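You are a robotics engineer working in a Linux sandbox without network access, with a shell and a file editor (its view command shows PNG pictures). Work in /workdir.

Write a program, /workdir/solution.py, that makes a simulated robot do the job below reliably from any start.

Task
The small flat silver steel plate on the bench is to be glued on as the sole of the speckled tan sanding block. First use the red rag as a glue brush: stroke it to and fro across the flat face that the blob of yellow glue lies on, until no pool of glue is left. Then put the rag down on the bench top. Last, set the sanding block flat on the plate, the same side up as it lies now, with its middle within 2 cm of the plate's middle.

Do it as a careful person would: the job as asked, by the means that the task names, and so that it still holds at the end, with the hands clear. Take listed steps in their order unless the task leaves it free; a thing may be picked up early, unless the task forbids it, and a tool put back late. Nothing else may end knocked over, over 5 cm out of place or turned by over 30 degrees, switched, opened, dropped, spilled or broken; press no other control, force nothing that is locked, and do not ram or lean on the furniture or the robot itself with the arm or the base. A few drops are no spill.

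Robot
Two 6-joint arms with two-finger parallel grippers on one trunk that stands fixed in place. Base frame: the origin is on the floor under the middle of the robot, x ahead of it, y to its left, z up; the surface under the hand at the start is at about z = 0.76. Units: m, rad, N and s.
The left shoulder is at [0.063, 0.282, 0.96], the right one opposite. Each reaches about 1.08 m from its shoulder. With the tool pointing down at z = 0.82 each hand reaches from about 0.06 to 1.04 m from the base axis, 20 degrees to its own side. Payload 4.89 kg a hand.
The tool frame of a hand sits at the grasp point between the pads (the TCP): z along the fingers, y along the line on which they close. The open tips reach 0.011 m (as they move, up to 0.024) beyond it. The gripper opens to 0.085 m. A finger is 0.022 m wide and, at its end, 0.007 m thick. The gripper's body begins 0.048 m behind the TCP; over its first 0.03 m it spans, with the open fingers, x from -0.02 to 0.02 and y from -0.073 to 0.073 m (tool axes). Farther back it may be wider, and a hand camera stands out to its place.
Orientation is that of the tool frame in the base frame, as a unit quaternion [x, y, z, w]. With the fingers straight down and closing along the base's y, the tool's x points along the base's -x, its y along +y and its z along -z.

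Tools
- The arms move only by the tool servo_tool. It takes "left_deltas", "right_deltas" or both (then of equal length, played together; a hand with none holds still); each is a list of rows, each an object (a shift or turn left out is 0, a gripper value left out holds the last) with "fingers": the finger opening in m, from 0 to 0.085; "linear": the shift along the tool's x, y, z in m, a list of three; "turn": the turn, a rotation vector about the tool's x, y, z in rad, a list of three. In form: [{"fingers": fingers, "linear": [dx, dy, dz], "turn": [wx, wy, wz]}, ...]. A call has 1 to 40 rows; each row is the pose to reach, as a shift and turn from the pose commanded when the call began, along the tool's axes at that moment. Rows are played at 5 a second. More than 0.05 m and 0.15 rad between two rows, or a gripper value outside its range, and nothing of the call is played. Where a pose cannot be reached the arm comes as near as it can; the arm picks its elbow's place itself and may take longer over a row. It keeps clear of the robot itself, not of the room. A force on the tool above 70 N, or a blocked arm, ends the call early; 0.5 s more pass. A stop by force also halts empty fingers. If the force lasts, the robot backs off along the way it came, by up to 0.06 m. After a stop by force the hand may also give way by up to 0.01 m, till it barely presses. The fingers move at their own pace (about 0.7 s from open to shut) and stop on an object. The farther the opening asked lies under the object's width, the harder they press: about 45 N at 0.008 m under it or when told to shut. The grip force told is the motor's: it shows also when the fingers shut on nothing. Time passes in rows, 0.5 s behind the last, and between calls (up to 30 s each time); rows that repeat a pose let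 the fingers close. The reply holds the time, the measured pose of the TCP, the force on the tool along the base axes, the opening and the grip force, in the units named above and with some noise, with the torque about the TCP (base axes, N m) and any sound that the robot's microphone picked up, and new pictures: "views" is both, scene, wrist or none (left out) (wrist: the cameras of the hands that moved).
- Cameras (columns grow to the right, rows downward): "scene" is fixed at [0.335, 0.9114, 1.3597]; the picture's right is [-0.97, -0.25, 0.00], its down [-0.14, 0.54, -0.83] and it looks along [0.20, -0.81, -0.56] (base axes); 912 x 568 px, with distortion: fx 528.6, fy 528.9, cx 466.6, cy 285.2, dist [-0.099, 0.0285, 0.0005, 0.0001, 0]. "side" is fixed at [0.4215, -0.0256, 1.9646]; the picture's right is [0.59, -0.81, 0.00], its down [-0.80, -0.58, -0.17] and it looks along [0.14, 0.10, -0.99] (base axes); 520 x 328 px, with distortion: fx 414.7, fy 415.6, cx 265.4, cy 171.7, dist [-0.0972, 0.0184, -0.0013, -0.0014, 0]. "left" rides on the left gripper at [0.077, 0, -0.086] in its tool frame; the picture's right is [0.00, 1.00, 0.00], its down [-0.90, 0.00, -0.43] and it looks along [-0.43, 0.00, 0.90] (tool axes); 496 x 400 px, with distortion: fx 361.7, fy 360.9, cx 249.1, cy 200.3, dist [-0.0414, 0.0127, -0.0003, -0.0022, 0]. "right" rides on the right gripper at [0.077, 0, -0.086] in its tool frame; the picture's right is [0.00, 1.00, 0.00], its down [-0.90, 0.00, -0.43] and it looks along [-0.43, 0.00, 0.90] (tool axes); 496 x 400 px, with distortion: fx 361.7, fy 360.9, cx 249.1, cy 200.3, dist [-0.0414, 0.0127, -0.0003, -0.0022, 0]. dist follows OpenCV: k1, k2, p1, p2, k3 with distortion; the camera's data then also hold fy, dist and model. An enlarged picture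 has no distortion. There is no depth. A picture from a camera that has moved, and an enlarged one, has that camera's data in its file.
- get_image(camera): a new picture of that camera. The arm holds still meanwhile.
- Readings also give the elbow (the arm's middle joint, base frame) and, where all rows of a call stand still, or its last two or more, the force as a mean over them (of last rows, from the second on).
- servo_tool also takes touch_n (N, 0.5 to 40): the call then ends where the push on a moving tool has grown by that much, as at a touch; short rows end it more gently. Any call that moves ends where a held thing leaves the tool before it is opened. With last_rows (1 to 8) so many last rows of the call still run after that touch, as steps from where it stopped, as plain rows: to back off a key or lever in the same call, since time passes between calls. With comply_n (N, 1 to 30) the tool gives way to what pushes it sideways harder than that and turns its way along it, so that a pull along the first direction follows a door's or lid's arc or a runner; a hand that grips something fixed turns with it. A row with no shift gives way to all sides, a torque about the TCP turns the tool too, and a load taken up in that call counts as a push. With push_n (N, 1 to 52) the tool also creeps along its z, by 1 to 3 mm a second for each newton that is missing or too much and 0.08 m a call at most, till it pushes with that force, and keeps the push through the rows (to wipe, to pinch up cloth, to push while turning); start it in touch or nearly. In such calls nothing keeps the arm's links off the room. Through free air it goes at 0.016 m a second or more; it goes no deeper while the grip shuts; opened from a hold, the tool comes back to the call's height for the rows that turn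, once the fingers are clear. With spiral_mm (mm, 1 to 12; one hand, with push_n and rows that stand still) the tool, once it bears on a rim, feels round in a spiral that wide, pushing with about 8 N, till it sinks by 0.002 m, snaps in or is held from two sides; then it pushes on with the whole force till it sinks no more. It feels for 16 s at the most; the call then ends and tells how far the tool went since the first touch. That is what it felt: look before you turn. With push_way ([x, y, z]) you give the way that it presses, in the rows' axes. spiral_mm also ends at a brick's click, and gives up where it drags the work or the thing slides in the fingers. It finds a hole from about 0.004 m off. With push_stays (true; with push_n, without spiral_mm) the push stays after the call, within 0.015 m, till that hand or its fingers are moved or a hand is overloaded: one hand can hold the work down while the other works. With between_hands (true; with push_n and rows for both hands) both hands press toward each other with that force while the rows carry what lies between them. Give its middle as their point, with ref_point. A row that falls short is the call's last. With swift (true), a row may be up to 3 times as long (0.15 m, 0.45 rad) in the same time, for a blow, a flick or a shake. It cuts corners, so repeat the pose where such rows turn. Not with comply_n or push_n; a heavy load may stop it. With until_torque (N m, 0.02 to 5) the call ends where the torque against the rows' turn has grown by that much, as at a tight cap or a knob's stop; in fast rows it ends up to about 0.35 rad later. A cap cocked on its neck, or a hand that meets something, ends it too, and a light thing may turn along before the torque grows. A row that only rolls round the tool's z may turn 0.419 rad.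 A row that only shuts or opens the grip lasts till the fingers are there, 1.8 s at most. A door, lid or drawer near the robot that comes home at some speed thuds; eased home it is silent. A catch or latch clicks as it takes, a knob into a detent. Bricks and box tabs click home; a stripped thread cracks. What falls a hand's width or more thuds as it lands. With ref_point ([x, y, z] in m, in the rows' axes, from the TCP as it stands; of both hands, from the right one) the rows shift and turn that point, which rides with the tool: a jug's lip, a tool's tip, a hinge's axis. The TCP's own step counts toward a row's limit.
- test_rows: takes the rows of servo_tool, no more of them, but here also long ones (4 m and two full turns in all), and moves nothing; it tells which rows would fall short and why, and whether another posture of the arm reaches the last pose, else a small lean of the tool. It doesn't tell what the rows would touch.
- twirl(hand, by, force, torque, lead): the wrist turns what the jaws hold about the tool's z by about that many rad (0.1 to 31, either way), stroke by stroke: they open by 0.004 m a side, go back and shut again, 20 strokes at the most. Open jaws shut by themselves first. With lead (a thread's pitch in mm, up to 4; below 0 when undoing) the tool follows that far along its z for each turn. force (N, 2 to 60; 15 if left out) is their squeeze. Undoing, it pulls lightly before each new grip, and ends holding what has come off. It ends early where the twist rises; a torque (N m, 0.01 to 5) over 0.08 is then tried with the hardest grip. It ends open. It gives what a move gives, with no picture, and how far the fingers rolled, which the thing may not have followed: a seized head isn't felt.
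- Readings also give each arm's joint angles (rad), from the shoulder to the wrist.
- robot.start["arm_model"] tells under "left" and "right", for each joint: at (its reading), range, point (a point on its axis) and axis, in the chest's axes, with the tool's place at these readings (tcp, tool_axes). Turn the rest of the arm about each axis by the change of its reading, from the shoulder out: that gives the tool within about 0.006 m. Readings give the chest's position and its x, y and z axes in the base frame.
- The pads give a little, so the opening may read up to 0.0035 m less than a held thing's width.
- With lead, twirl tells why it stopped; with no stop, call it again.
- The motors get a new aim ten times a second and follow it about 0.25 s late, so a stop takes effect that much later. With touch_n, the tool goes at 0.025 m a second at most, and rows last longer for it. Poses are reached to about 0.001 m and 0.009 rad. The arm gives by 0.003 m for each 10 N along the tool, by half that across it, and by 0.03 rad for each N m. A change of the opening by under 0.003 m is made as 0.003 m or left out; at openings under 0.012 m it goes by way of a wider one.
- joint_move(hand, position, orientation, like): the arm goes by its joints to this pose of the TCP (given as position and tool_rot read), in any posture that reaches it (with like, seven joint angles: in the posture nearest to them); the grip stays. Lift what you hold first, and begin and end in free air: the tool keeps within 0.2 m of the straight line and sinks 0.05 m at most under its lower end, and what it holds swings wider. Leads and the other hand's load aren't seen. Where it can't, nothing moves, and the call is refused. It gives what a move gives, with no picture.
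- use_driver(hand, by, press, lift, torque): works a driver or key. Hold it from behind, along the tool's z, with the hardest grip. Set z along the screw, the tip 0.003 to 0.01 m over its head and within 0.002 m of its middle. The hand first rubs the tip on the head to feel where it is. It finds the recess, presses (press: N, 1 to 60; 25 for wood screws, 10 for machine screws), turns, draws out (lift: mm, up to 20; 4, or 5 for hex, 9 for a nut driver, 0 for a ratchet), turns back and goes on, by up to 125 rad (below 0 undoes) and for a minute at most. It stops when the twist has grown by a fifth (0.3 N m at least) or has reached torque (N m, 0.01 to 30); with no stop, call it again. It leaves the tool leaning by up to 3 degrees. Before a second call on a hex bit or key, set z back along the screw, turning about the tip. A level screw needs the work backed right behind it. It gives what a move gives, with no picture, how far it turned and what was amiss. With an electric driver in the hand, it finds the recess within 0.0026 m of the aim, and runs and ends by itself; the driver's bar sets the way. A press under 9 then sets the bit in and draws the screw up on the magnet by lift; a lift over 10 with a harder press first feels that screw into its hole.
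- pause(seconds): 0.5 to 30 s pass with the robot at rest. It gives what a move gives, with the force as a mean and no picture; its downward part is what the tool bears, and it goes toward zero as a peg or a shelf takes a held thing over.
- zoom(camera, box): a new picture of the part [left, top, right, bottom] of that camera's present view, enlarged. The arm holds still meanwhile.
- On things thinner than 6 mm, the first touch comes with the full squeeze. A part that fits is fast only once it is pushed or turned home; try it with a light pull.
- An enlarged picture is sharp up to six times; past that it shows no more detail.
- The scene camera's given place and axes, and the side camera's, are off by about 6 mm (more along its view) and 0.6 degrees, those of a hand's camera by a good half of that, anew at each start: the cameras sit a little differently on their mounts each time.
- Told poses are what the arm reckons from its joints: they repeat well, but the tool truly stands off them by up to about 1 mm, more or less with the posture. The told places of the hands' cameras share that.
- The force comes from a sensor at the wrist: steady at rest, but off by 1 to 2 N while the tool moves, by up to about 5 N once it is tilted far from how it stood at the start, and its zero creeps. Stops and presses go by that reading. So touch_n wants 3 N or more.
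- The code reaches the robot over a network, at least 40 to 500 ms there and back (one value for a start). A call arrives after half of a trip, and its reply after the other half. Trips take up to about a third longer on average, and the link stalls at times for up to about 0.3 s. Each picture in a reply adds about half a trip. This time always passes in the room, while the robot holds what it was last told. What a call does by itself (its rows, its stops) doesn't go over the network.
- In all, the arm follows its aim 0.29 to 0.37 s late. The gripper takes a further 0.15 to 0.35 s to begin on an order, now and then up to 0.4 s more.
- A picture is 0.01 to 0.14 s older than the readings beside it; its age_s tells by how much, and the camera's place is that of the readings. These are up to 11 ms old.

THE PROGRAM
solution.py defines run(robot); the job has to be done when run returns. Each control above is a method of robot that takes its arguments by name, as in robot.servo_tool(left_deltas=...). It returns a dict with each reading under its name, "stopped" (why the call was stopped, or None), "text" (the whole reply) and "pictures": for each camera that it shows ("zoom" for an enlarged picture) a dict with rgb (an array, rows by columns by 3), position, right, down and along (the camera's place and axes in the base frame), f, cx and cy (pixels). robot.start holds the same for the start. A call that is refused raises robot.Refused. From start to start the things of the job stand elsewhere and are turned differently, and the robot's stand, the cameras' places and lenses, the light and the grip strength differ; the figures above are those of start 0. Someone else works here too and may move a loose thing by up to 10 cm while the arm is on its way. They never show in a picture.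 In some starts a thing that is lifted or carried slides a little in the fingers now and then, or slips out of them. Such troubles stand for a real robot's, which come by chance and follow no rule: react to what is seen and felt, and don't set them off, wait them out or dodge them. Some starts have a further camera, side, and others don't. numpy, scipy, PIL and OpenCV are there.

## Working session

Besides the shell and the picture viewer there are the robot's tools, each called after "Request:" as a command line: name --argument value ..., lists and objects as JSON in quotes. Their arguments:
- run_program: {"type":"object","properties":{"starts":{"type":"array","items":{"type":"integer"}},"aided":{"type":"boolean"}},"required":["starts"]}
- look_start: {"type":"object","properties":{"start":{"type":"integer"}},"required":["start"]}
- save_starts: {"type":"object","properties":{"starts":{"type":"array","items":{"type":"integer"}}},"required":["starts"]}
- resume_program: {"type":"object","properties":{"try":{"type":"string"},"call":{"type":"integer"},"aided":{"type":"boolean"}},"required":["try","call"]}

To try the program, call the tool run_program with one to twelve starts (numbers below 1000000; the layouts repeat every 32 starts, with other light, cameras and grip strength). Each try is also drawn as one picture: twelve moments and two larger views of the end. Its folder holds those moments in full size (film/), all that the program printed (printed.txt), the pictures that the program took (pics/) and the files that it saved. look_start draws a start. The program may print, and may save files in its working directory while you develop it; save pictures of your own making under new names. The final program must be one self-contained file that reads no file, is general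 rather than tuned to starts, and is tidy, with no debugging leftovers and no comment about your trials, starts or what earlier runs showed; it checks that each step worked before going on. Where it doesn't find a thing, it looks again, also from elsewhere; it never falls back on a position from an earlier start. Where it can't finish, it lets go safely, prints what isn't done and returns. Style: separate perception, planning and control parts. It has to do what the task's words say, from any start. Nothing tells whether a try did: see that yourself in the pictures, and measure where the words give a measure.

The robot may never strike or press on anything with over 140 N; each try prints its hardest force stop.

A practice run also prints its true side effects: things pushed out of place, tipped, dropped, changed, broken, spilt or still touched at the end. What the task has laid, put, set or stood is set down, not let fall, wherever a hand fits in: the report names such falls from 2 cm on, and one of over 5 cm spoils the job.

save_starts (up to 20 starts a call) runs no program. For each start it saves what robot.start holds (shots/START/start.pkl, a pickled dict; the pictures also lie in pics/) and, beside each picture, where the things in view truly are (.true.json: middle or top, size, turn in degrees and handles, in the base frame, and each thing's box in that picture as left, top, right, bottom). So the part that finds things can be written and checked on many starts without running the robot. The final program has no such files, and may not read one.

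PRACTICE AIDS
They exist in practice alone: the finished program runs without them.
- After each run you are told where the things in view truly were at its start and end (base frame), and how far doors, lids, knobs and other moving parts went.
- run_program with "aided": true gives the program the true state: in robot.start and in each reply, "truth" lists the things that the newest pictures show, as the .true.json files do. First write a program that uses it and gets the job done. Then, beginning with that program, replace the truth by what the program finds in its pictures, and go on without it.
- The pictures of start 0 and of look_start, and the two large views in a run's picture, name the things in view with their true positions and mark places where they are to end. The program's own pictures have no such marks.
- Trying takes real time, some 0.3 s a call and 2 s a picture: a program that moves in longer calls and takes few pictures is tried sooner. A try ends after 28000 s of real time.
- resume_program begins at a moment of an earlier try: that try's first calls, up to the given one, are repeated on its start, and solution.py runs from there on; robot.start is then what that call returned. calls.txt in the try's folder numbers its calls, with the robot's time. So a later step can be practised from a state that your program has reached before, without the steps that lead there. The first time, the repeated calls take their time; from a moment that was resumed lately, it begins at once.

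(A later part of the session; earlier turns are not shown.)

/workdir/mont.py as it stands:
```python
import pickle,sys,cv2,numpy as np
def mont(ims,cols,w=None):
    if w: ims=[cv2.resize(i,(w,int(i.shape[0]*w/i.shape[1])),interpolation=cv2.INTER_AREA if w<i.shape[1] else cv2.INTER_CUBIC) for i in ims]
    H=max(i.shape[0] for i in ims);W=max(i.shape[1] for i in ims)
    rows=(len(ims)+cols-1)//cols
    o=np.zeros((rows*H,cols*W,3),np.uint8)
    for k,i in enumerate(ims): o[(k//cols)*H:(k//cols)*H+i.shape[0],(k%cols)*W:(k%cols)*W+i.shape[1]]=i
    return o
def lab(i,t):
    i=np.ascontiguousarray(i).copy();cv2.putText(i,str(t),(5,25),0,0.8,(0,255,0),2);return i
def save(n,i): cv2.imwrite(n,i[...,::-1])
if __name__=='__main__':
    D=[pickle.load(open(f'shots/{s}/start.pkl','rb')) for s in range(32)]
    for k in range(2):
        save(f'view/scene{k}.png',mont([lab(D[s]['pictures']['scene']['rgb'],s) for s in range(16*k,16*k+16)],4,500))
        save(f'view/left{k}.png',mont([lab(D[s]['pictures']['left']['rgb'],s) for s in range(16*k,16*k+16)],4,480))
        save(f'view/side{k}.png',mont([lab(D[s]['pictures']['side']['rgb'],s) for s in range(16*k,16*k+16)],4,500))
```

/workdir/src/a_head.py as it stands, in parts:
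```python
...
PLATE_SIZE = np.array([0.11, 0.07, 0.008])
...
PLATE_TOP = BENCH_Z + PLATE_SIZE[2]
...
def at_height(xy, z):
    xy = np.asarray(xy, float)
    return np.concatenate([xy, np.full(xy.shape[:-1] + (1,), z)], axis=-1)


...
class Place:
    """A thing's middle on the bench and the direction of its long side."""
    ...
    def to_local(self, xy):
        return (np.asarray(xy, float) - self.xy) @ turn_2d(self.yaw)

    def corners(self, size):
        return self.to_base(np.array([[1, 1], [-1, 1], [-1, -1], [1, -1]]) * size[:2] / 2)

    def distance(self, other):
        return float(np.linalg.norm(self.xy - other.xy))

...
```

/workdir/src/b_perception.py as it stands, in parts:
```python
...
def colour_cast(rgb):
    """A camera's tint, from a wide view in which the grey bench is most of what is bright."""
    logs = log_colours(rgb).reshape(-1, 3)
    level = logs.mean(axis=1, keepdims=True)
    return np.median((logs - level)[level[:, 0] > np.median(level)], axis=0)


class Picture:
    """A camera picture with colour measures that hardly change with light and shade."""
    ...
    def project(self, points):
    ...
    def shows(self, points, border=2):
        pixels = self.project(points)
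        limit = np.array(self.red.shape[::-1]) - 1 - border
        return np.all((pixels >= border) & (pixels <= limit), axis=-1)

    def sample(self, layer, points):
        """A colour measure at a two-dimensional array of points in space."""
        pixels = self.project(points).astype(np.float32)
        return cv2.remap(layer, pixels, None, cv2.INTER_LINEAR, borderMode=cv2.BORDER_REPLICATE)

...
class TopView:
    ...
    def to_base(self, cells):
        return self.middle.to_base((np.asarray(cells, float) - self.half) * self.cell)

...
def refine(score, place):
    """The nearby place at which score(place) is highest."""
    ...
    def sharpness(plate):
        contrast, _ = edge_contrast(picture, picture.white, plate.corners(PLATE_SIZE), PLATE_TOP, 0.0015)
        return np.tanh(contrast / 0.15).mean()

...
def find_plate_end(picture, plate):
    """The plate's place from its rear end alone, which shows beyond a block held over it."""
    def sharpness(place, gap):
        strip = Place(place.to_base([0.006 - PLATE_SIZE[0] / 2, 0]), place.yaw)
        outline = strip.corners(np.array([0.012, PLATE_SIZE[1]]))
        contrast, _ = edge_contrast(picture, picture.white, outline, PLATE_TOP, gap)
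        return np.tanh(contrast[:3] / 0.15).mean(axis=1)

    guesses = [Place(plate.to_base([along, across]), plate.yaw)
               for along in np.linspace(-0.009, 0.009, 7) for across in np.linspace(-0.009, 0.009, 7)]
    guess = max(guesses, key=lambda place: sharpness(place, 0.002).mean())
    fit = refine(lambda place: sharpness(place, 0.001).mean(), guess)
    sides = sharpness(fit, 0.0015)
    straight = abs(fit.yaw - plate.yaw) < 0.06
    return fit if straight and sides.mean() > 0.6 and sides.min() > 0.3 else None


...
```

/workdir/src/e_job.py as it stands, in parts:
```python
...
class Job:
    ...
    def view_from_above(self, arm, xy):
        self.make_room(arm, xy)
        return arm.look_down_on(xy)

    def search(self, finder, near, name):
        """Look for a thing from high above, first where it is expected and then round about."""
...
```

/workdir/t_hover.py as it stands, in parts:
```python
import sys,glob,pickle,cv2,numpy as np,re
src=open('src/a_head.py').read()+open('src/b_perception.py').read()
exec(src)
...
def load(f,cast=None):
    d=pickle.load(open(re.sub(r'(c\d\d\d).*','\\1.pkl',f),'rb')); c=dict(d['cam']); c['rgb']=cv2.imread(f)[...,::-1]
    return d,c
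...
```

Request:
run_program --starts '[100,101,102,103,116,117,118,119]' --aided true

```text
start 100: the program ran to its end; ended at 222 s after 85 calls; force stops 0; side effects: none; picture: runs/010_start100/film.png
truly, at the start (base frame, m): shop rag middle [0.563, -0.082, 0.763], its own corners [[0.465, 0.011, 0.763], [0.469, -0.175, 0.763], [0.655, -0.172, 0.765], [0.651, 0.013, 0.763]], 100% lying open; steel bench top top [0.785, 0.13, 0.76], turned -90.0 degrees; sanding block middle [0.473, 0.305, 0.775], turned -90.0 degrees; steel plate middle [0.593, 0.185, 0.764], turned -17.0 degrees; flat bar middle [0.712, 0.35, 0.765], turned -89.0 degrees; square bar middle [0.765, 0.36, 0.767], turned -91.0 degrees; spring steel strip middle [0.822, 0.34, 0.764], turned -90.0 degrees; pipe wrench middle [0.928, 0.365, 0.773], turned -90.0 degrees; cross-peen hammer middle [0.756, -0.108, 0.776], turned -93.0 degrees; wrench jaw middle [0.938, 0.182, 0.777], slid to -0.0 (shut -0.012, open 0.03); wrench nut middle [0.953, 0.235, 0.777], turned to -0.0 degrees (shut -1080.0, open 2700.0); wire brush middle [0.855, -0.12, 0.78], turned -88.0 degrees; box jaw tongs middle [1.021, 0.233, 0.77], turned -90.0 degrees
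truly, at the end (base frame, m): shop rag middle [0.564, -0.124, 0.778], its own corners [[0.498, -0.096, 0.763], [0.549, -0.131, 0.762], [0.65, -0.15, 0.763], [0.643, -0.098, 0.763]], 34% lying open; steel bench top top [0.785, 0.13, 0.76], turned -90.0 degrees; sanding block middle [0.591, 0.184, 0.783], turned 162.0 degrees; steel plate middle [0.593, 0.185, 0.764], turned -17.0 degrees; flat bar middle [0.712, 0.35, 0.765], turned -89.0 degrees; cross-peen hammer middle [0.756, -0.108, 0.776], turned -93.0 degrees; square bar middle [0.765, 0.36, 0.767], turned -91.0 degrees; spring steel strip middle [0.822, 0.34, 0.764], turned -90.0 degrees; wrench jaw middle [0.938, 0.182, 0.777], slid to -0.0 (shut -0.012, open 0.03); wire brush middle [0.855, -0.12, 0.78], turned -88.0 degrees; pipe wrench middle [0.928, 0.365, 0.773], turned -90.0 degrees; wrench nut middle [0.953, 0.235, 0.777], turned to -0.0 degrees (shut -1080.0, open 2700.0)
truly, parts that move: wrench jaw slides from -12 (shut) to 30 (open) mm: -0 at the start, -0 to -0 on the way, -0 at the end; wrench nut turns from -1080 (shut) to 2700 (open) degrees: -0 at the start, -0 to -0 on the way, -0 at the end; right bench drawer slides from 0 (shut) to 330 (open) mm: 0 at the start, 0 to 0 on the way, 0 at the end; left bench drawer slides from 0 (shut) to 330 (open) mm: 0 at the start, 0 to 0 on the way, 0 at the end; box jaw tongs rein turns from -7 (shut) to 28 (open) degrees: -0.1 at the start, -0.1 to -0.1 on the way, -0.1 at the end
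Done: the glue is spread, the rag is down and the block lies on the plate.

start 101: the program ran to its end; ended at 227 s after 83 calls; force stops 0; side effects: none; picture: runs/010_start101/film.png
truly, at the start (base frame, m): shop rag middle [0.563, -0.082, 0.763], its own corners [[0.465, 0.011, 0.763], [0.469, -0.175, 0.763], [0.655, -0.172, 0.765], [0.651, 0.013, 0.763]], 100% lying open; steel bench top top [0.785, 0.13, 0.76], turned -90.0 degrees; sanding block middle [0.535, 0.501, 0.775], turned -90.0 degrees; steel plate middle [0.593, 0.207, 0.764], turned 175.0 degrees; flat bar middle [0.712, 0.35, 0.765], turned -89.0 degrees; cross-peen hammer middle [0.756, -0.108, 0.776], turned -93.0 degrees; square bar middle [0.765, 0.36, 0.767], turned -91.0 degrees; spring steel strip middle [0.822, 0.34, 0.764], turned -90.0 degrees; wire brush middle [0.855, -0.12, 0.78], turned -88.0 degrees; pipe wrench middle [0.928, 0.365, 0.773], turned -90.0 degrees; hand file middle [0.915, -0.128, 0.769], turned -91.0 degrees
truly, at the end (base frame, m): shop rag middle [0.559, -0.079, 0.773], its own corners [[0.489, -0.027, 0.763], [0.492, -0.095, 0.763], [0.658, -0.099, 0.764], [0.557, -0.06, 0.763]], 49% lying open; steel bench top top [0.785, 0.13, 0.76], turned -90.0 degrees; sanding block middle [0.591, 0.205, 0.783], turned 175.0 degrees; steel plate middle [0.593, 0.207, 0.764], turned 175.0 degrees; flat bar middle [0.712, 0.35, 0.765], turned -89.0 degrees; square bar middle [0.765, 0.36, 0.767], turned -91.0 degrees; cross-peen hammer middle [0.756, -0.108, 0.776], turned -93.0 degrees; spring steel strip middle [0.822, 0.34, 0.764], turned -90.0 degrees; wrench jaw middle [0.938, 0.182, 0.777], slid to -0.0 (shut -0.012, open 0.03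); pipe wrench middle [0.928, 0.365, 0.773], turned -90.0 degrees; wire brush middle [0.855, -0.12, 0.78], turned -88.0 degrees; wrench nut middle [0.953, 0.235, 0.777], turned to -0.0 degrees (shut -1080.0, open 2700.0)
truly, parts that move: right bench drawer slides from 0 (shut) to 330 (open) mm: 0 at the start, 0 to 0 on the way, 0 at the end; wrench nut turns from -1080 (shut) to 2700 (open) degrees: -0 at the start, -0 to -0 on the way, -0 at the end; wrench jaw slides from -12 (shut) to 30 (open) mm: -0 at the start, -0 to -0 on the way, -0 at the end; left bench drawer slides from 0 (shut) to 330 (open) mm: 0 at the start, 0 to 0 on the way, 0 at the end; box jaw tongs rein turns from -7 (shut) to 28 (open) degrees: -0.1 at the start, -0.1 to -0.1 on the way, -0.1 at the end
Done: the glue is spread, the rag is down and the block lies on the plate.

start 102: the program ran to its end; ended at 212 s after 85 calls; force stops 0; side effects: none; picture: runs/010_start102/film.png
truly, at the start (base frame, m): shop rag middle [0.613, -0.032, 0.763], its own corners [[0.515, 0.061, 0.763], [0.519, -0.125, 0.763], [0.705, -0.122, 0.765], [0.701, 0.063, 0.763]], 100% lying open; steel bench top top [0.835, 0.18, 0.76], turned -90.0 degrees; sanding block middle [0.669, 0.532, 0.775], turned -90.0 degrees; steel plate middle [0.63, 0.25, 0.764], turned -90.0 degrees; flat bar middle [0.762, 0.4, 0.765], turned -89.0 degrees; cross-peen hammer middle [0.806, -0.058, 0.776], turned -93.0 degrees; wire brush middle [0.905, -0.07, 0.78], turned -88.0 degrees; square bar middle [0.815, 0.41, 0.767], turned -91.0 degrees; spring steel strip middle [0.872, 0.39, 0.764], turned -90.0 degrees; hand file middle [0.965, -0.078, 0.769], turned -91.0 degrees
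truly, at the end (base frame, m): shop rag middle [0.613, -0.003, 0.777], its own corners [[0.55, 0.05, 0.763], [0.523, -0.031, 0.763], [0.697, 0.009, 0.763], [0.687, 0.02, 0.763]], 34% lying open; steel bench top top [0.835, 0.18, 0.76], turned -90.0 degrees; sanding block middle [0.629, 0.247, 0.783], turned -89.0 degrees; steel plate middle [0.63, 0.25, 0.764], turned -90.0 degrees; flat bar middle [0.762, 0.4, 0.765], turned -89.0 degrees; square bar middle [0.815, 0.41, 0.767], turned -91.0 degrees; cross-peen hammer middle [0.806, -0.058, 0.776], turned -93.0 degrees; spring steel strip middle [0.872, 0.39, 0.764], turned -90.0 degrees; right bench drawer middle [0.628, -0.07, 0.644], slid to 0.0 (shut 0.0, open 0.33); wrench jaw middle [0.988, 0.232, 0.777], slid to -0.0 (shut -0.012, open 0.03); pipe wrench middle [0.978, 0.415, 0.773], turned -90.0 degrees; wire brush middle [0.905, -0.07, 0.78], turned -88.0 degrees; wrench nut middle [1.003, 0.285, 0.777], turned to -0.0 degrees (shut -1080.0, open 2700.0)
truly, parts that move: right bench drawer slides from 0 (shut) to 330 (open) mm: 0 at the start, 0 to 0 on the way, 0 at the end; wrench jaw slides from -12 (shut) to 30 (open) mm: -0 at the start, -0 to -0 on the way, -0 at the end; wrench nut turns from -1080 (shut) to 2700 (open) degrees: -0 at the start, -0 to -0 on the way, -0 at the end; left bench drawer slides from 0 (shut) to 330 (open) mm: 0 at the start, 0 to 0 on the way, 0 at the end
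Done: the glue is spread, the rag is down and the block lies on the plate.

start 103: the program ran to its end; ended at 242 s after 91 calls; force stops 0; side effects: none; picture: runs/010_start103/film.png
truly, at the start (base frame, m): shop rag middle [0.563, -0.132, 0.763], its own corners [[0.465, -0.039, 0.763], [0.469, -0.225, 0.763], [0.655, -0.222, 0.765], [0.651, -0.037, 0.763]], 100% lying open; steel bench top top [0.785, 0.08, 0.76], turned -90.0 degrees; sanding block middle [0.553, 0.483, 0.775], turned -90.0 degrees; steel plate middle [0.58, 0.15, 0.764], turned -90.0 degrees; wire brush middle [0.855, -0.17, 0.78], turned -88.0 degrees; flat bar middle [0.712, 0.3, 0.765], turned -89.0 degrees; cross-peen hammer middle [0.756, -0.158, 0.776], turned -93.0 degrees; square bar middle [0.765, 0.31, 0.767], turned -91.0 degrees; hand file middle [0.915, -0.178, 0.769], turned -91.0 degrees; spring steel strip middle [0.822, 0.29, 0.764], turned -90.0 degrees; right bench drawer middle [0.578, -0.17, 0.644], slid to 0.0 (shut 0.0, open 0.33); soapstone stick middle [0.98, -0.3, 0.762], turned -82.0 degrees; center punch middle [0.978, -0.143, 0.766], turned 3.0 degrees; grinder switch middle [0.871, -0.55, 0.8], turned to -22.0 degrees (shut -22.0, open 22.0); pipe wrench middle [0.928, 0.315, 0.773], turned -90.0 degrees; grinding wheel middle [0.95, -0.55, 0.91], turned to 0.0 degrees (shut 0.0, open 360.0)
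truly, at the end (base frame, m): shop rag middle [0.564, -0.128, 0.775], its own corners [[0.461, -0.123, 0.763], [0.49, -0.178, 0.763], [0.64, -0.149, 0.765], [0.63, -0.085, 0.763]], 41% lying open; steel bench top top [0.785, 0.08, 0.76], turned -90.0 degrees; sanding block middle [0.58, 0.148, 0.783], turned -90.0 degrees; steel plate middle [0.58, 0.15, 0.764], turned -90.0 degrees; flat bar middle [0.712, 0.3, 0.765], turned -89.0 degrees; cross-peen hammer middle [0.756, -0.158, 0.776], turned -93.0 degrees; square bar middle [0.765, 0.31, 0.767], turned -91.0 degrees; spring steel strip middle [0.822, 0.29, 0.764], turned -90.0 degrees; right bench drawer middle [0.578, -0.17, 0.644], slid to 0.0 (shut 0.0, open 0.33); wrench jaw middle [0.938, 0.132, 0.777], slid to -0.0 (shut -0.012, open 0.03); pipe wrench middle [0.928, 0.315, 0.773], turned -90.0 degrees; wire brush middle [0.855, -0.17, 0.78], turned -88.0 degrees; wrench nut middle [0.953, 0.185, 0.777], turned to -0.0 degrees (shut -1080.0, open 2700.0)
truly, parts that move: right bench drawer slides from 0 (shut) to 330 (open) mm: 0 at the start, 0 to 0 on the way, 0 at the end; grinder switch turns from -22 (shut) to 22 (open) degrees: -22 at the start, -22 to -22 on the way, -22 at the end; grinding wheel turns from 0 (shut) to 360 (open) degrees: 0 at the start, 0 to 0 on the way, 0 at the end; wrench jaw slides from -12 (shut) to 30 (open) mm: -0 at the start, -0 to -0 on the way, -0 at the end; wrench nut turns from -1080 (shut) to 2700 (open) degrees: -0 at the start, -0 to -0 on the way, -0 at the end; left bench drawer slides from 0 (shut) to 330 (open) mm: 0 at the start, 0 to 0 on the way, 0 at the end
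Done: the glue is spread, the rag is down and the block lies on the plate.

start 116: the program ran to its end; ended at 266 s after 97 calls; force stops 0; side effects: none; picture: runs/010_start116/film.png
truly, at the start (base frame, m): shop rag middle [0.613, -0.032, 0.763], its own corners [[0.515, 0.061, 0.763], [0.519, -0.125, 0.763], [0.705, -0.122, 0.765], [0.701, 0.063, 0.763]], 100% lying open; steel bench top top [0.835, 0.18, 0.76], turned -90.0 degrees; sanding block middle [0.649, 0.373, 0.775], turned -90.0 degrees; steel plate middle [0.63, 0.25, 0.764], turned -90.0 degrees; flat bar middle [0.762, 0.4, 0.765], turned -89.0 degrees; square bar middle [0.815, 0.41, 0.767], turned -91.0 degrees; spring steel strip middle [0.872, 0.39, 0.764], turned -90.0 degrees; right bench drawer middle [0.628, -0.07, 0.644], slid to 0.0 (shut 0.0, open 0.33); cross-peen hammer middle [0.806, -0.058, 0.776], turned -93.0 degrees; wire brush middle [0.905, -0.07, 0.78], turned -88.0 degrees
truly, at the end (base frame, m): shop rag middle [0.599, -0.062, 0.777], its own corners [[0.536, -0.024, 0.763], [0.533, -0.08, 0.763], [0.691, -0.055, 0.765], [0.637, -0.016, 0.763]], 38% lying open; steel bench top top [0.835, 0.18, 0.76], turned -90.0 degrees; sanding block middle [0.626, 0.249, 0.783], turned -90.0 degrees; steel plate middle [0.63, 0.25, 0.764], turned -90.0 degrees; flat bar middle [0.762, 0.4, 0.765], turned -89.0 degrees; square bar middle [0.815, 0.41, 0.767], turned -91.0 degrees; cross-peen hammer middle [0.806, -0.058, 0.776], turned -93.0 degrees; spring steel strip middle [0.872, 0.39, 0.764], turned -90.0 degrees; right bench drawer middle [0.628, -0.07, 0.644], slid to 0.0 (shut 0.0, open 0.33); wrench jaw middle [0.988, 0.232, 0.777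], slid to -0.0 (shut -0.012, open 0.03); pipe wrench middle [0.978, 0.415, 0.773], turned -90.0 degrees; wire brush middle [0.905, -0.07, 0.78], turned -88.0 degrees; wrench nut middle [1.003, 0.285, 0.777], turned to -0.0 degrees (shut -1080.0, open 2700.0)
truly, parts that move: right bench drawer slides from 0 (shut) to 330 (open) mm: 0 at the start, 0 to 0 on the way, 0 at the end; wrench jaw slides from -12 (shut) to 30 (open) mm: -0 at the start, -0 to -0 on the way, -0 at the end; wrench nut turns from -1080 (shut) to 2700 (open) degrees: -0 at the start, -0 to -0 on the way, -0 at the end; left bench drawer slides from 0 (shut) to 330 (open) mm: 0 at the start, 0 to 0 on the way, 0 at the end
Done: the glue is spread, the rag is down and the block lies on the plate.

start 117: the program ran to its end; ended at 215 s after 87 calls; force stops 0; side effects: none; picture: runs/010_start117/film.png
truly, at the start (base frame, m): shop rag middle [0.663, -0.132, 0.763], its own corners [[0.565, -0.039, 0.763], [0.569, -0.225, 0.763], [0.755, -0.222, 0.765], [0.751, -0.037, 0.763]], 100% lying open; steel bench top top [0.885, 0.08, 0.76], turned -90.0 degrees; sanding block middle [0.695, 0.513, 0.775], turned -90.0 degrees; steel plate middle [0.676, 0.166, 0.764], turned 25.0 degrees; flat bar middle [0.812, 0.3, 0.765], turned -89.0 degrees; square bar middle [0.865, 0.31, 0.767], turned -91.0 degrees; spring steel strip middle [0.922, 0.29, 0.764], turned -90.0 degrees; right bench drawer middle [0.678, -0.17, 0.644], slid to 0.0 (shut 0.0, open 0.33); cross-peen hammer middle [0.856, -0.158, 0.776], turned -93.0 degrees; pipe wrench middle [1.028, 0.315, 0.773], turned -90.0 degrees
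truly, at the end (base frame, m): shop rag middle [0.677, -0.11, 0.776], its own corners [[0.647, -0.13, 0.771], [0.653, -0.159, 0.763], [0.731, -0.13, 0.764], [0.726, -0.101, 0.763]], 35% lying open; steel bench top top [0.885, 0.08, 0.76], turned -90.0 degrees; sanding block middle [0.68, 0.164, 0.783], turned -154.0 degrees; steel plate middle [0.676, 0.166, 0.764], turned 25.0 degrees; flat bar middle [0.812, 0.3, 0.765], turned -89.0 degrees; square bar middle [0.865, 0.31, 0.767], turned -91.0 degrees; cross-peen hammer middle [0.856, -0.158, 0.776], turned -93.0 degrees; spring steel strip middle [0.922, 0.29, 0.764], turned -90.0 degrees; pipe wrench middle [1.028, 0.315, 0.773], turned -90.0 degrees; wrench jaw middle [1.038, 0.132, 0.777], slid to -0.0 (shut -0.012, open 0.03); wire brush middle [0.955, -0.17, 0.78], turned -88.0 degrees; wrench nut middle [1.053, 0.185, 0.777], turned to -0.0 degrees (shut -1080.0, open 2700.0)
truly, parts that move: right bench drawer slides from 0 (shut) to 330 (open) mm: 0 at the start, 0 to 0 on the way, 0 at the end; left bench drawer slides from 0 (shut) to 330 (open) mm: 0 at the start, 0 to 0 on the way, 0 at the end; wrench nut turns from -1080 (shut) to 2700 (open) degrees: -0 at the start, -0 to -0 on the way, -0 at the end; wrench jaw slides from -12 (shut) to 30 (open) mm: -0 at the start, -0 to -0 on the way, -0 at the end; box jaw tongs rein turns from -7 (shut) to 28 (open) degrees: -0.1 at the start, -0.1 to -0.1 on the way, -0.1 at the end; igniter button slides from 0 (shut) to 8 (open) mm: -0 at the start, -0 to -0 on the way, -0 at the end; forge door turns from 0 (shut) to 100 (open) degrees: 0 at the start, 0 to 0 on the way, 0 at the end
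Done: the glue is spread, the rag is down and the block lies on the plate.

start 118: the program ran to its end; ended at 206 s after 85 calls; force stops 0; side effects: none; picture: runs/010_start118/film.png
truly, at the start (base frame, m): shop rag middle [0.663, -0.032, 0.763], its own corners [[0.565, 0.061, 0.763], [0.569, -0.125, 0.763], [0.755, -0.122, 0.765], [0.751, 0.063, 0.763]], 100% lying open; steel bench top top [0.885, 0.18, 0.76], turned -90.0 degrees; sanding block middle [0.558, 0.546, 0.775], turned -90.0 degrees; steel plate middle [0.68, 0.25, 0.764], turned -90.0 degrees; flat bar middle [0.812, 0.4, 0.765], turned -89.0 degrees; square bar middle [0.865, 0.41, 0.767], turned -91.0 degrees; spring steel strip middle [0.922, 0.39, 0.764], turned -90.0 degrees; cross-peen hammer middle [0.856, -0.058, 0.776], turned -93.0 degrees; right bench drawer middle [0.678, -0.07, 0.644], slid to 0.0 (shut 0.0, open 0.33); wire brush middle [0.955, -0.07, 0.78], turned -88.0 degrees
truly, at the end (base frame, m): shop rag middle [0.645, -0.066, 0.778], its own corners [[0.608, -0.015, 0.763], [0.618, -0.115, 0.765], [0.728, -0.05, 0.765], [0.669, -0.042, 0.763]], 36% lying open; steel bench top top [0.885, 0.18, 0.76], turned -90.0 degrees; sanding block middle [0.68, 0.249, 0.783], turned -89.0 degrees; steel plate middle [0.68, 0.25, 0.764], turned -90.0 degrees; flat bar middle [0.812, 0.4, 0.765], turned -89.0 degrees; cross-peen hammer middle [0.856, -0.058, 0.776], turned -93.0 degrees; square bar middle [0.865, 0.41, 0.767], turned -91.0 degrees; spring steel strip middle [0.922, 0.39, 0.764], turned -90.0 degrees; wrench jaw middle [1.038, 0.232, 0.777], slid to -0.0 (shut -0.012, open 0.03); pipe wrench middle [1.028, 0.415, 0.773], turned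 -90.0 degrees; wire brush middle [0.955, -0.07, 0.78], turned -88.0 degrees; wrench nut middle [1.053, 0.285, 0.777], turned to -0.0 degrees (shut -1080.0, open 2700.0)
truly, parts that move: right bench drawer slides from 0 (shut) to 330 (open) mm: 0 at the start, 0 to 0 on the way, 0 at the end; wrench jaw slides from -12 (shut) to 30 (open) mm: -0 at the start, -0 to -0 on the way, -0 at the end; wrench nut turns from -1080 (shut) to 2700 (open) degrees: -0 at the start, -0 to -0 on the way, -0 at the end; left bench drawer slides from 0 (shut) to 330 (open) mm: 0 at the start, 0 to 0 on the way, 0 at the end
Done: the glue is spread, the rag is down and the block lies on the plate.

start 119: the program ran to its end; ended at 236 s after 83 calls; force stops 0; side effects: none; picture: runs/010_start119/film.png
truly, at the start (base frame, m): shop rag middle [0.613, -0.082, 0.763], its own corners [[0.515, 0.011, 0.763], [0.519, -0.175, 0.763], [0.705, -0.172, 0.765], [0.701, 0.013, 0.763]], 100% lying open; steel bench top top [0.835, 0.13, 0.76], turned -90.0 degrees; sanding block middle [0.589, 0.585, 0.775], turned -90.0 degrees; steel plate middle [0.63, 0.2, 0.764], turned -90.0 degrees; flat bar middle [0.762, 0.35, 0.765], turned -89.0 degrees; square bar middle [0.815, 0.36, 0.767], turned -91.0 degrees; cross-peen hammer middle [0.806, -0.108, 0.776], turned -93.0 degrees; spring steel strip middle [0.872, 0.34, 0.764], turned -90.0 degrees; right bench drawer middle [0.628, -0.12, 0.644], slid to 0.0 (shut 0.0, open 0.33); wire brush middle [0.905, -0.12, 0.78], turned -88.0 degrees; pipe wrench middle [0.978, 0.365, 0.773], turned -90.0 degrees
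truly, at the end (base frame, m): shop rag middle [0.6, -0.079, 0.775], its own corners [[0.561, -0.088, 0.763], [0.549, -0.114, 0.763], [0.649, -0.146, 0.763], [0.681, -0.069, 0.764]], 44% lying open; steel bench top top [0.835, 0.13, 0.76], turned -90.0 degrees; sanding block middle [0.629, 0.199, 0.783], turned -90.0 degrees; steel plate middle [0.63, 0.2, 0.764], turned -90.0 degrees; flat bar middle [0.762, 0.35, 0.765], turned -89.0 degrees; square bar middle [0.815, 0.36, 0.767], turned -91.0 degrees; cross-peen hammer middle [0.806, -0.108, 0.776], turned -93.0 degrees; spring steel strip middle [0.872, 0.34, 0.764], turned -90.0 degrees; right bench drawer middle [0.628, -0.12, 0.644], slid to 0.0 (shut 0.0, open 0.33); wrench jaw middle [0.988, 0.182, 0.777], slid to -0.0 (shut -0.012, open 0.03); pipe wrench middle [0.978, 0.365, 0.773], turned -90.0 degrees; wire brush middle [0.905, -0.12, 0.78], turned -88.0 degrees; wrench nut middle [1.003, 0.235, 0.777], turned to -0.0 degrees (shut -1080.0, open 2700.0)
truly, parts that move: right bench drawer slides from 0 (shut) to 330 (open) mm: 0 at the start, 0 to 0 on the way, 0 at the end; wrench jaw slides from -12 (shut) to 30 (open) mm: -0 at the start, -0 to -0 on the way, -0 at the end; wrench nut turns from -1080 (shut) to 2700 (open) degrees: -0 at the start, -0 to -0 on the way, -0 at the end; left bench drawer slides from 0 (shut) to 330 (open) mm: 0 at the start, 0 to 0 on the way, 0 at the end
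Done: the glue is spread, the rag is down and the block lies on the plate.
```

```bash
cd /workdir && cat > mg.py <<'EOF'
import sys,glob,cv2,os,re
from mont import *
ds=[d for q in sys.argv[1:] for d in glob.glob('runs/'+q)]
def var(d):
    m=re.search(r'VARIANT (\S+)',open(d+'/log.txt').read()); return m.group(1) if m else ''
ds.sort(key=lambda d:(var(d),d))
rows=[sorted(glob.glob(d+'/g*.png'))[2:] for d in ds]; n=max(map(len,rows))
ims=[]
for d,r in zip(ds,rows):
    ims+=[lab(cv2.imread(f)[...,::-1],var(d)+' '+d.split('start')[1] if i==0 else '') for i,f in enumerate(r)]+[np.zeros((221,301,3),np.uint8)]*(n-len(r))
save('view/m.png',mont(ims,n,min(230,1700//n)))
EOF
python3 mg.py '010*'; grep -h -E "^   (end|held|block)" runs/010*/log.txt | sed 's/np.float64//g; s/Place//g; s/array//g' | cut -c1-170 | grep -E "end|held" | head -30
```

```text
   held [ 0.002 -0.   ]
   end (xy=([0.5949, 0.1825]), yaw=(-0.29400052230396334)) -> (xy=([0.5934, 0.1835]), yaw=(-0.3044240404562819))
   held [0.001 0.   ]
   held [-0.001 -0.   ]
   end (xy=([0.5908, 0.2044]), yaw=(-0.08936560342111033)) -> (xy=([0.5924, 0.2057]), yaw=(-0.08179048434352319))
   held [0. 0.]
   held [0. 0.]
   end (xy=([0.6302, 0.2501]), yaw=(1.5705702409059796)) -> (xy=([0.6277, 0.2494]), yaw=(1.591409722343707))
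   held [-0.  0.]
   held [ 0.002 -0.   ]
   end (xy=([0.5778, 0.1483]), yaw=(1.5697208978869028)) -> (xy=([0.5793, 0.1462]), yaw=(1.583713654717047))
   held [0.002 0.   ]
   held [-0. -0.]
   end (xy=([0.6248, 0.2498]), yaw=(1.574170701027648)) -> None
   end (xy=([0.6249, 0.2499]), yaw=(1.574920208105076)) -> None
   held [-0.  0.]
   held [0. 0.]
   end (xy=([0.6815, 0.1658]), yaw=(0.44760420256808253)) -> None
   end (xy=([0.6816, 0.1657]), yaw=(0.4455577555231277)) -> None
   held [-0. -0.]
   held [ 0.002 -0.   ]
   end (xy=([0.6773, 0.2468]), yaw=(1.569639521358293)) -> (xy=([0.6799, 0.2486]), yaw=(1.5779788806067534))
   held [0.002 0.   ]
   held [ 0.003 -0.   ]
   end (xy=([0.6268, 0.1989]), yaw=(1.5698065070139018)) -> (xy=([0.6287, 0.1999]), yaw=(1.5826719187777438))
   held [0.002 0.   ]
```

View /workdir/view/m.png

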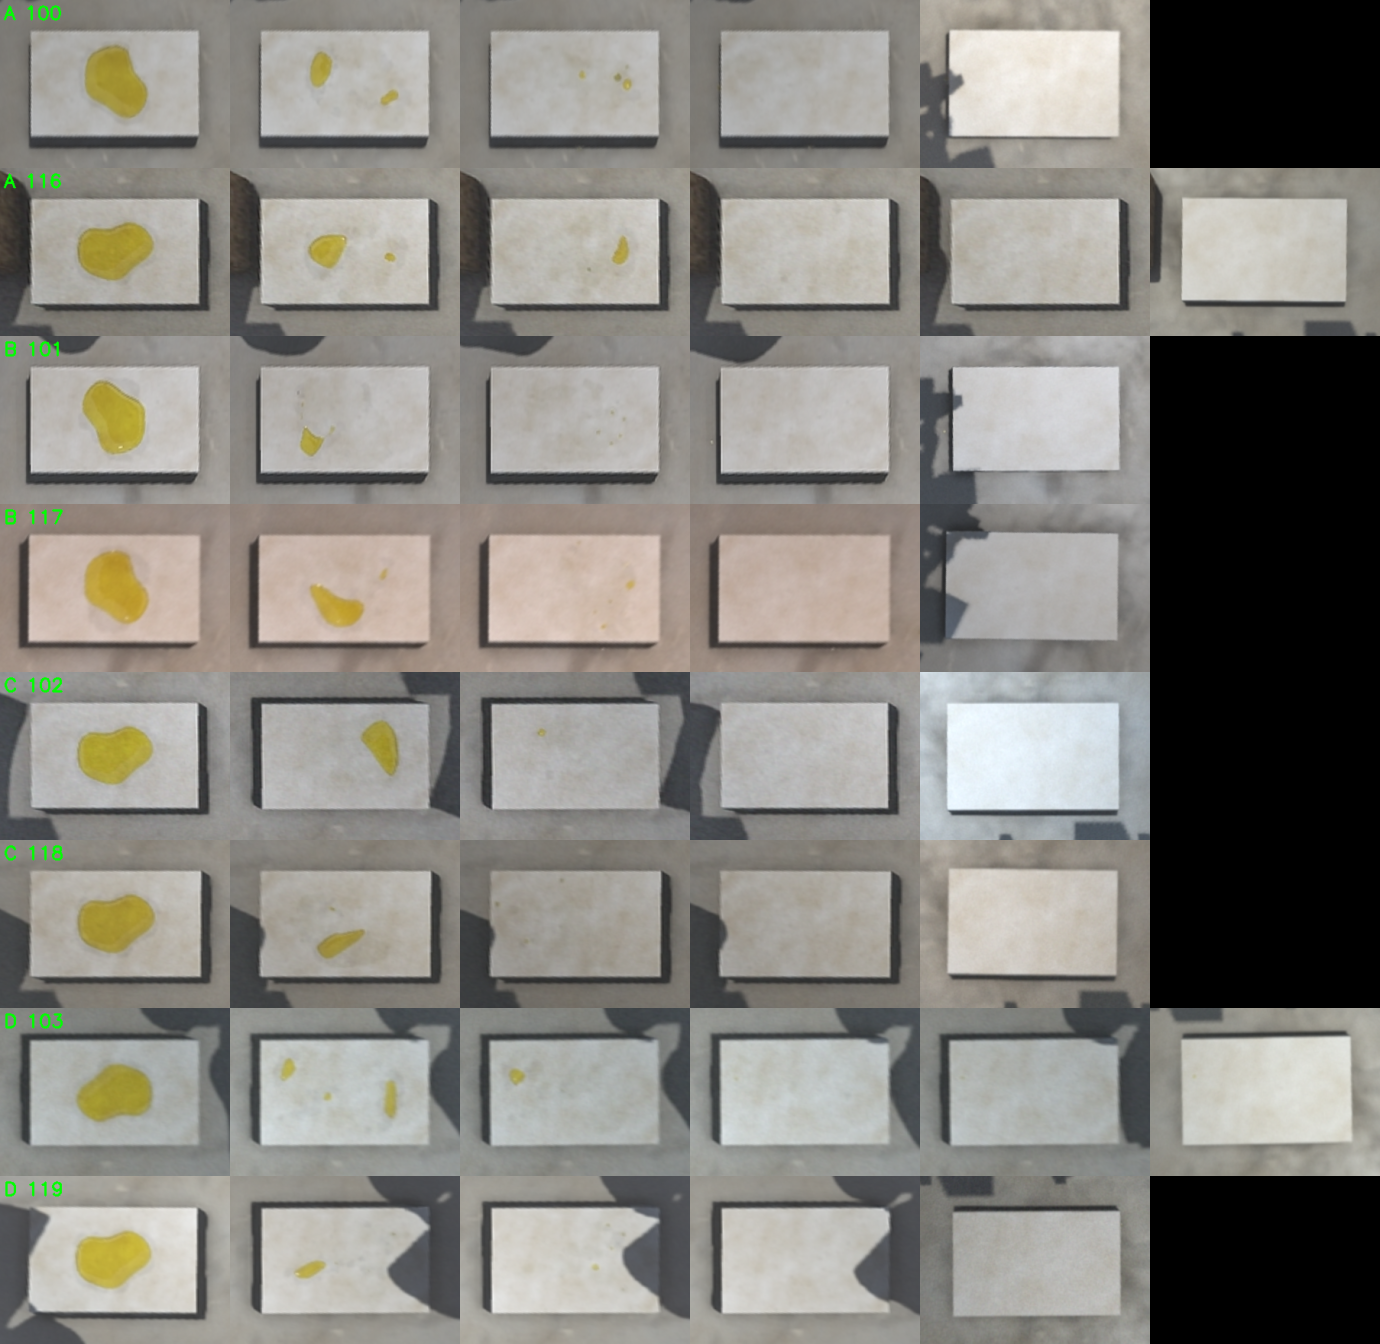

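```bash
cd /workdir && cat > t4.py <<'EOF'
from t_hover import *
from mont import *
ims=[]
for run in sorted(d for q in sys.argv[1:] for d in glob.glob('runs/'+q)):
    _,c0=load(sorted(glob.glob(run+'/c*view_from_above.png'))[0]); cast=colour_cast(c0['rgb'])
    ends=re.findall(r'end Place\(xy=array\(\[([^\]]*)\]\), yaw=np.float64\(([^)]*)\)',open(run+'/log.txt').read())
    for f,(xy,yaw) in list(zip(sorted(glob.glob(run+'/c*_line_block_up_place_block.png')),ends))[:1]:
        d,c=load(f); pic=Picture(c,cast)
        pl=Place(np.array([float(x) for x in xy.split(',')]),float(yaw))
        r=find_plate_end(pic,pl)
        im=c['rgb'].copy()
        for P,col in ((pl,(255,0,0)),(r,(0,255,0))):
            if P:
                for u in pic.project(at_height(P.corners(PLATE_SIZE)[1:3],PLATE_TOP)): cv2.circle(im,tuple(map(int,u)),2,col,-1)
        ims.append(lab(np.ascontiguousarray(im[:200,50:450]),run[-8:]))
        print(run,r and (pl.to_local(r.xy).round(4),round(r.yaw-pl.yaw,3)))
save('view/m.png',mont(ims,4))
EOF
python3 t4.py '010*'
```

```text
runs/010_start100 (array([-0.0016,  0.0002]), np.float64(-0.016))
runs/010_start101 (array([0.0015, 0.0014]), np.float64(0.006))
runs/010_start102 (array([-0.0007,  0.0025]), np.float64(0.021))
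runs/010_start103 (array([-0.0021, -0.0016]), np.float64(0.013))
runs/010_start116 None
runs/010_start117 None
runs/010_start118 (array([ 0.0018, -0.0026]), np.float64(0.01))
runs/010_start119 (array([ 0.001, -0.002]), np.float64(0.012))
```

View /workdir/view/m.png

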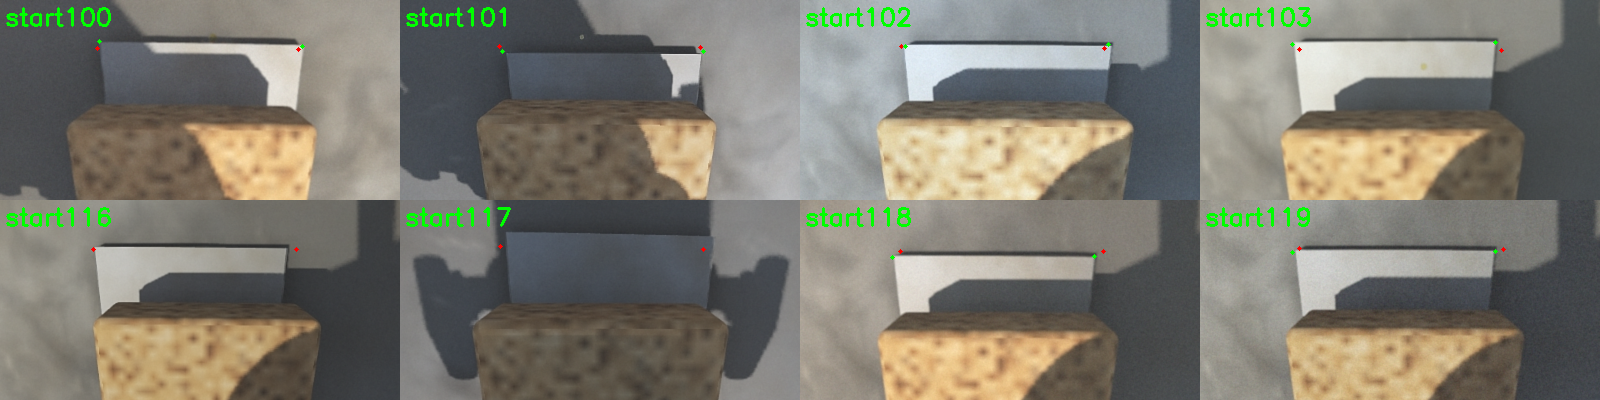

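```bash
cd /workdir && python3 - <<'EOF'
p='src/b_perception.py'
s=open(p).read()
s=s.replace("return np.tanh(contrast[:3] / 0.15).mean(axis=1)","return np.tanh(contrast[:3] / 0.12).mean(axis=1)")
s=s.replace('''    guess = max(guesses, key=lambda place: sharpness(place, 0.002).mean())
    fit = refine(lambda place: sharpness(place, 0.001).mean(), guess)
    sides = sharpness(fit, 0.0015)
''','''    def score(place):
        return sum(sharpness(place, gap).mean() for gap in (0.0015, 0.003))

    fit = refine(score, max(guesses, key=score))
    sides = sharpness(fit, 0.003)
''')
s=s.replace('''    guesses = [Place(plate.to_base([along, across]), plate.yaw)
               for along in np.linspace(-0.009, 0.009, 7) for across in np.linspace(-0.009, 0.009, 7)]
    def score(place):
        return sum(sharpness(place, gap).mean() for gap in (0.0015, 0.003))

''','''    def score(place):
        return sum(sharpness(place, gap).mean() for gap in (0.0015, 0.003))

    shifts = np.linspace(-0.009, 0.009, 7)
    guesses = [Place(plate.to_base([along, across]), plate.yaw) for along in shifts for across in shifts]
''')
open(p,'w').write(s)
EOF
sed -n '/^def find_plate_end/,/^def find_glue/p' src/b_perception.py; sed 's/    straight = abs/    print(sides.round(2),end=" ");straight = abs/' src/b_perception.py > /tmp/bp.py; sed -i "s#open('src/b_perception.py').read()#open(__import__('os').environ.get('BP','src/b_perception.py')).read()#" t_hover.py; BP=/tmp/bp.py python3 t4.py '010*'
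cat > t5.py <<'EOF'
# false accepts: ask for the plate end where it is not
from t_hover import *
n=0;bad=0
for run in sorted(d for q in sys.argv[1:] for d in glob.glob('runs/'+q)):
    _,c0=load(sorted(glob.glob(run+'/c*view_from_above.png'))[0]); cast=colour_cast(c0['rgb'])
    ends=re.findall(r'end Place\(xy=array\(\[([^\]]*)\]\), yaw=np.float64\(([^)]*)\)',open(run+'/log.txt').read())
    for f,(xy,yaw) in list(zip(sorted(glob.glob(run+'/c*_line_block_up_place_block.png')),ends))[:1]:
        d,c=load(f); pic=Picture(c,cast)
        pl=Place(np.array([float(x) for x in xy.split(',')]),float(yaw))
        for sh in ([0,.02],[0,-.02],[0,.04],[0,-.04],[.02,0],[.01,.03],[.01,-.03]):
            r=find_plate_end(pic,Place(pl.to_base(sh),pl.yaw)); n+=1
            if r and r.distance(pl)>0.007: bad+=1; print(run,sh,pl.to_local(r.xy))
print(n,bad)
EOF
python3 t5.py '010*'
```

```text
def find_plate_end(picture, plate):
    """The plate's place from its rear end alone, which shows beyond a block held over it."""
    def sharpness(place, gap):
        strip = Place(place.to_base([0.006 - PLATE_SIZE[0] / 2, 0]), place.yaw)
        outline = strip.corners(np.array([0.012, PLATE_SIZE[1]]))
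        contrast, _ = edge_contrast(picture, picture.white, outline, PLATE_TOP, gap)
        return np.tanh(contrast[:3] / 0.12).mean(axis=1)

    def score(place):
        return sum(sharpness(place, gap).mean() for gap in (0.0015, 0.003))

    shifts = np.linspace(-0.009, 0.009, 7)
    guesses = [Place(plate.to_base([along, across]), plate.yaw) for along in shifts for across in shifts]
    fit = refine(score, max(guesses, key=score))
    sides = sharpness(fit, 0.003)
    straight = abs(fit.yaw - plate.yaw) < 0.06
    return fit if straight and sides.mean() > 0.6 and sides.min() > 0.3 else None


def find_glue(picture, plate):
[1.   0.91 0.99] runs/010_start100 (array([-0.0022,  0.0009]), np.float64(-0.012))
[0.81 0.81 0.98] runs/010_start101 (array([0.0014, 0.0017]), np.float64(0.012))
[1.   1.   0.99] runs/010_start102 (array([0.0005, 0.0016]), np.float64(0.002))
[1. 1. 1.] runs/010_start103 (array([-0.0014, -0.002 ]), np.float64(0.007))
[0.99 1.   0.95] runs/010_start116 (array([-0.0008, -0.003 ]), np.float64(-0.01))
[ 0.95 -0.34  0.98] runs/010_start117 None
[0.99 1.   1.  ] runs/010_start118 (array([ 0.0022, -0.0025]), np.float64(0.017))
[0.99 1.   0.99] runs/010_start119 (array([ 0.0016, -0.0025]), np.float64(0.002))
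runs/010_start101 [0.02, 0] [ 0.0277 -0.0078]
runs/010_start118 [0.02, 0] [ 0.0314 -0.0069]
runs/010_start119 [0.02, 0] [ 0.0311 -0.0035]
56 3
```

```bash
cd /workdir && cat > t6.py <<'EOF'
from t_hover import *
run='runs/010_start117'
_,c0=load(sorted(glob.glob(run+'/c*view_from_above.png'))[0]); cast=colour_cast(c0['rgb'])
f=sorted(glob.glob(run+'/c*_line_block_up_place_block.png'))[0]
d,c=load(f); pic=Picture(c,cast); pl=Place(np.array([0.6815, 0.1658]),0.4476)
pts=at_height(pl.to_base([[[u,v] for u in np.arange(-.075,-.04,.002)] for v in (-.02,0,.02)]),PLATE_TOP)
print(pic.sample(pic.white,pts).round(2)); print(pic.shows(pts)[1],pic.project(pts)[1,:,1].round())
cv2.imwrite('view/m.png',cv2.imread(f))
EOF
python3 t6.py
```

```text
[[4.32 4.32 4.32 4.32 4.3  4.28 4.24 4.15 4.57 4.57 4.57 4.56 4.55 4.53
  4.51 4.47 4.45 4.43]
 [4.3  4.3  4.3  4.29 4.26 4.26 4.21 4.14 4.49 4.48 4.46 4.45 4.43 4.45
  4.45 4.43 4.41 4.4 ]
 [4.31 4.31 4.32 4.33 4.32 4.28 4.25 4.17 4.54 4.58 4.56 4.55 4.53 4.52
  4.49 4.48 4.45 4.43]]
[False False False False  True  True  True  True  True  True  True  True
  True  True  True  True  True  True] [-19. -12.  -5.   2.   9.  15.  22.  28.  35.  41.  47.  54.  60.  66.
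  72.  78.  84.  89.]
```

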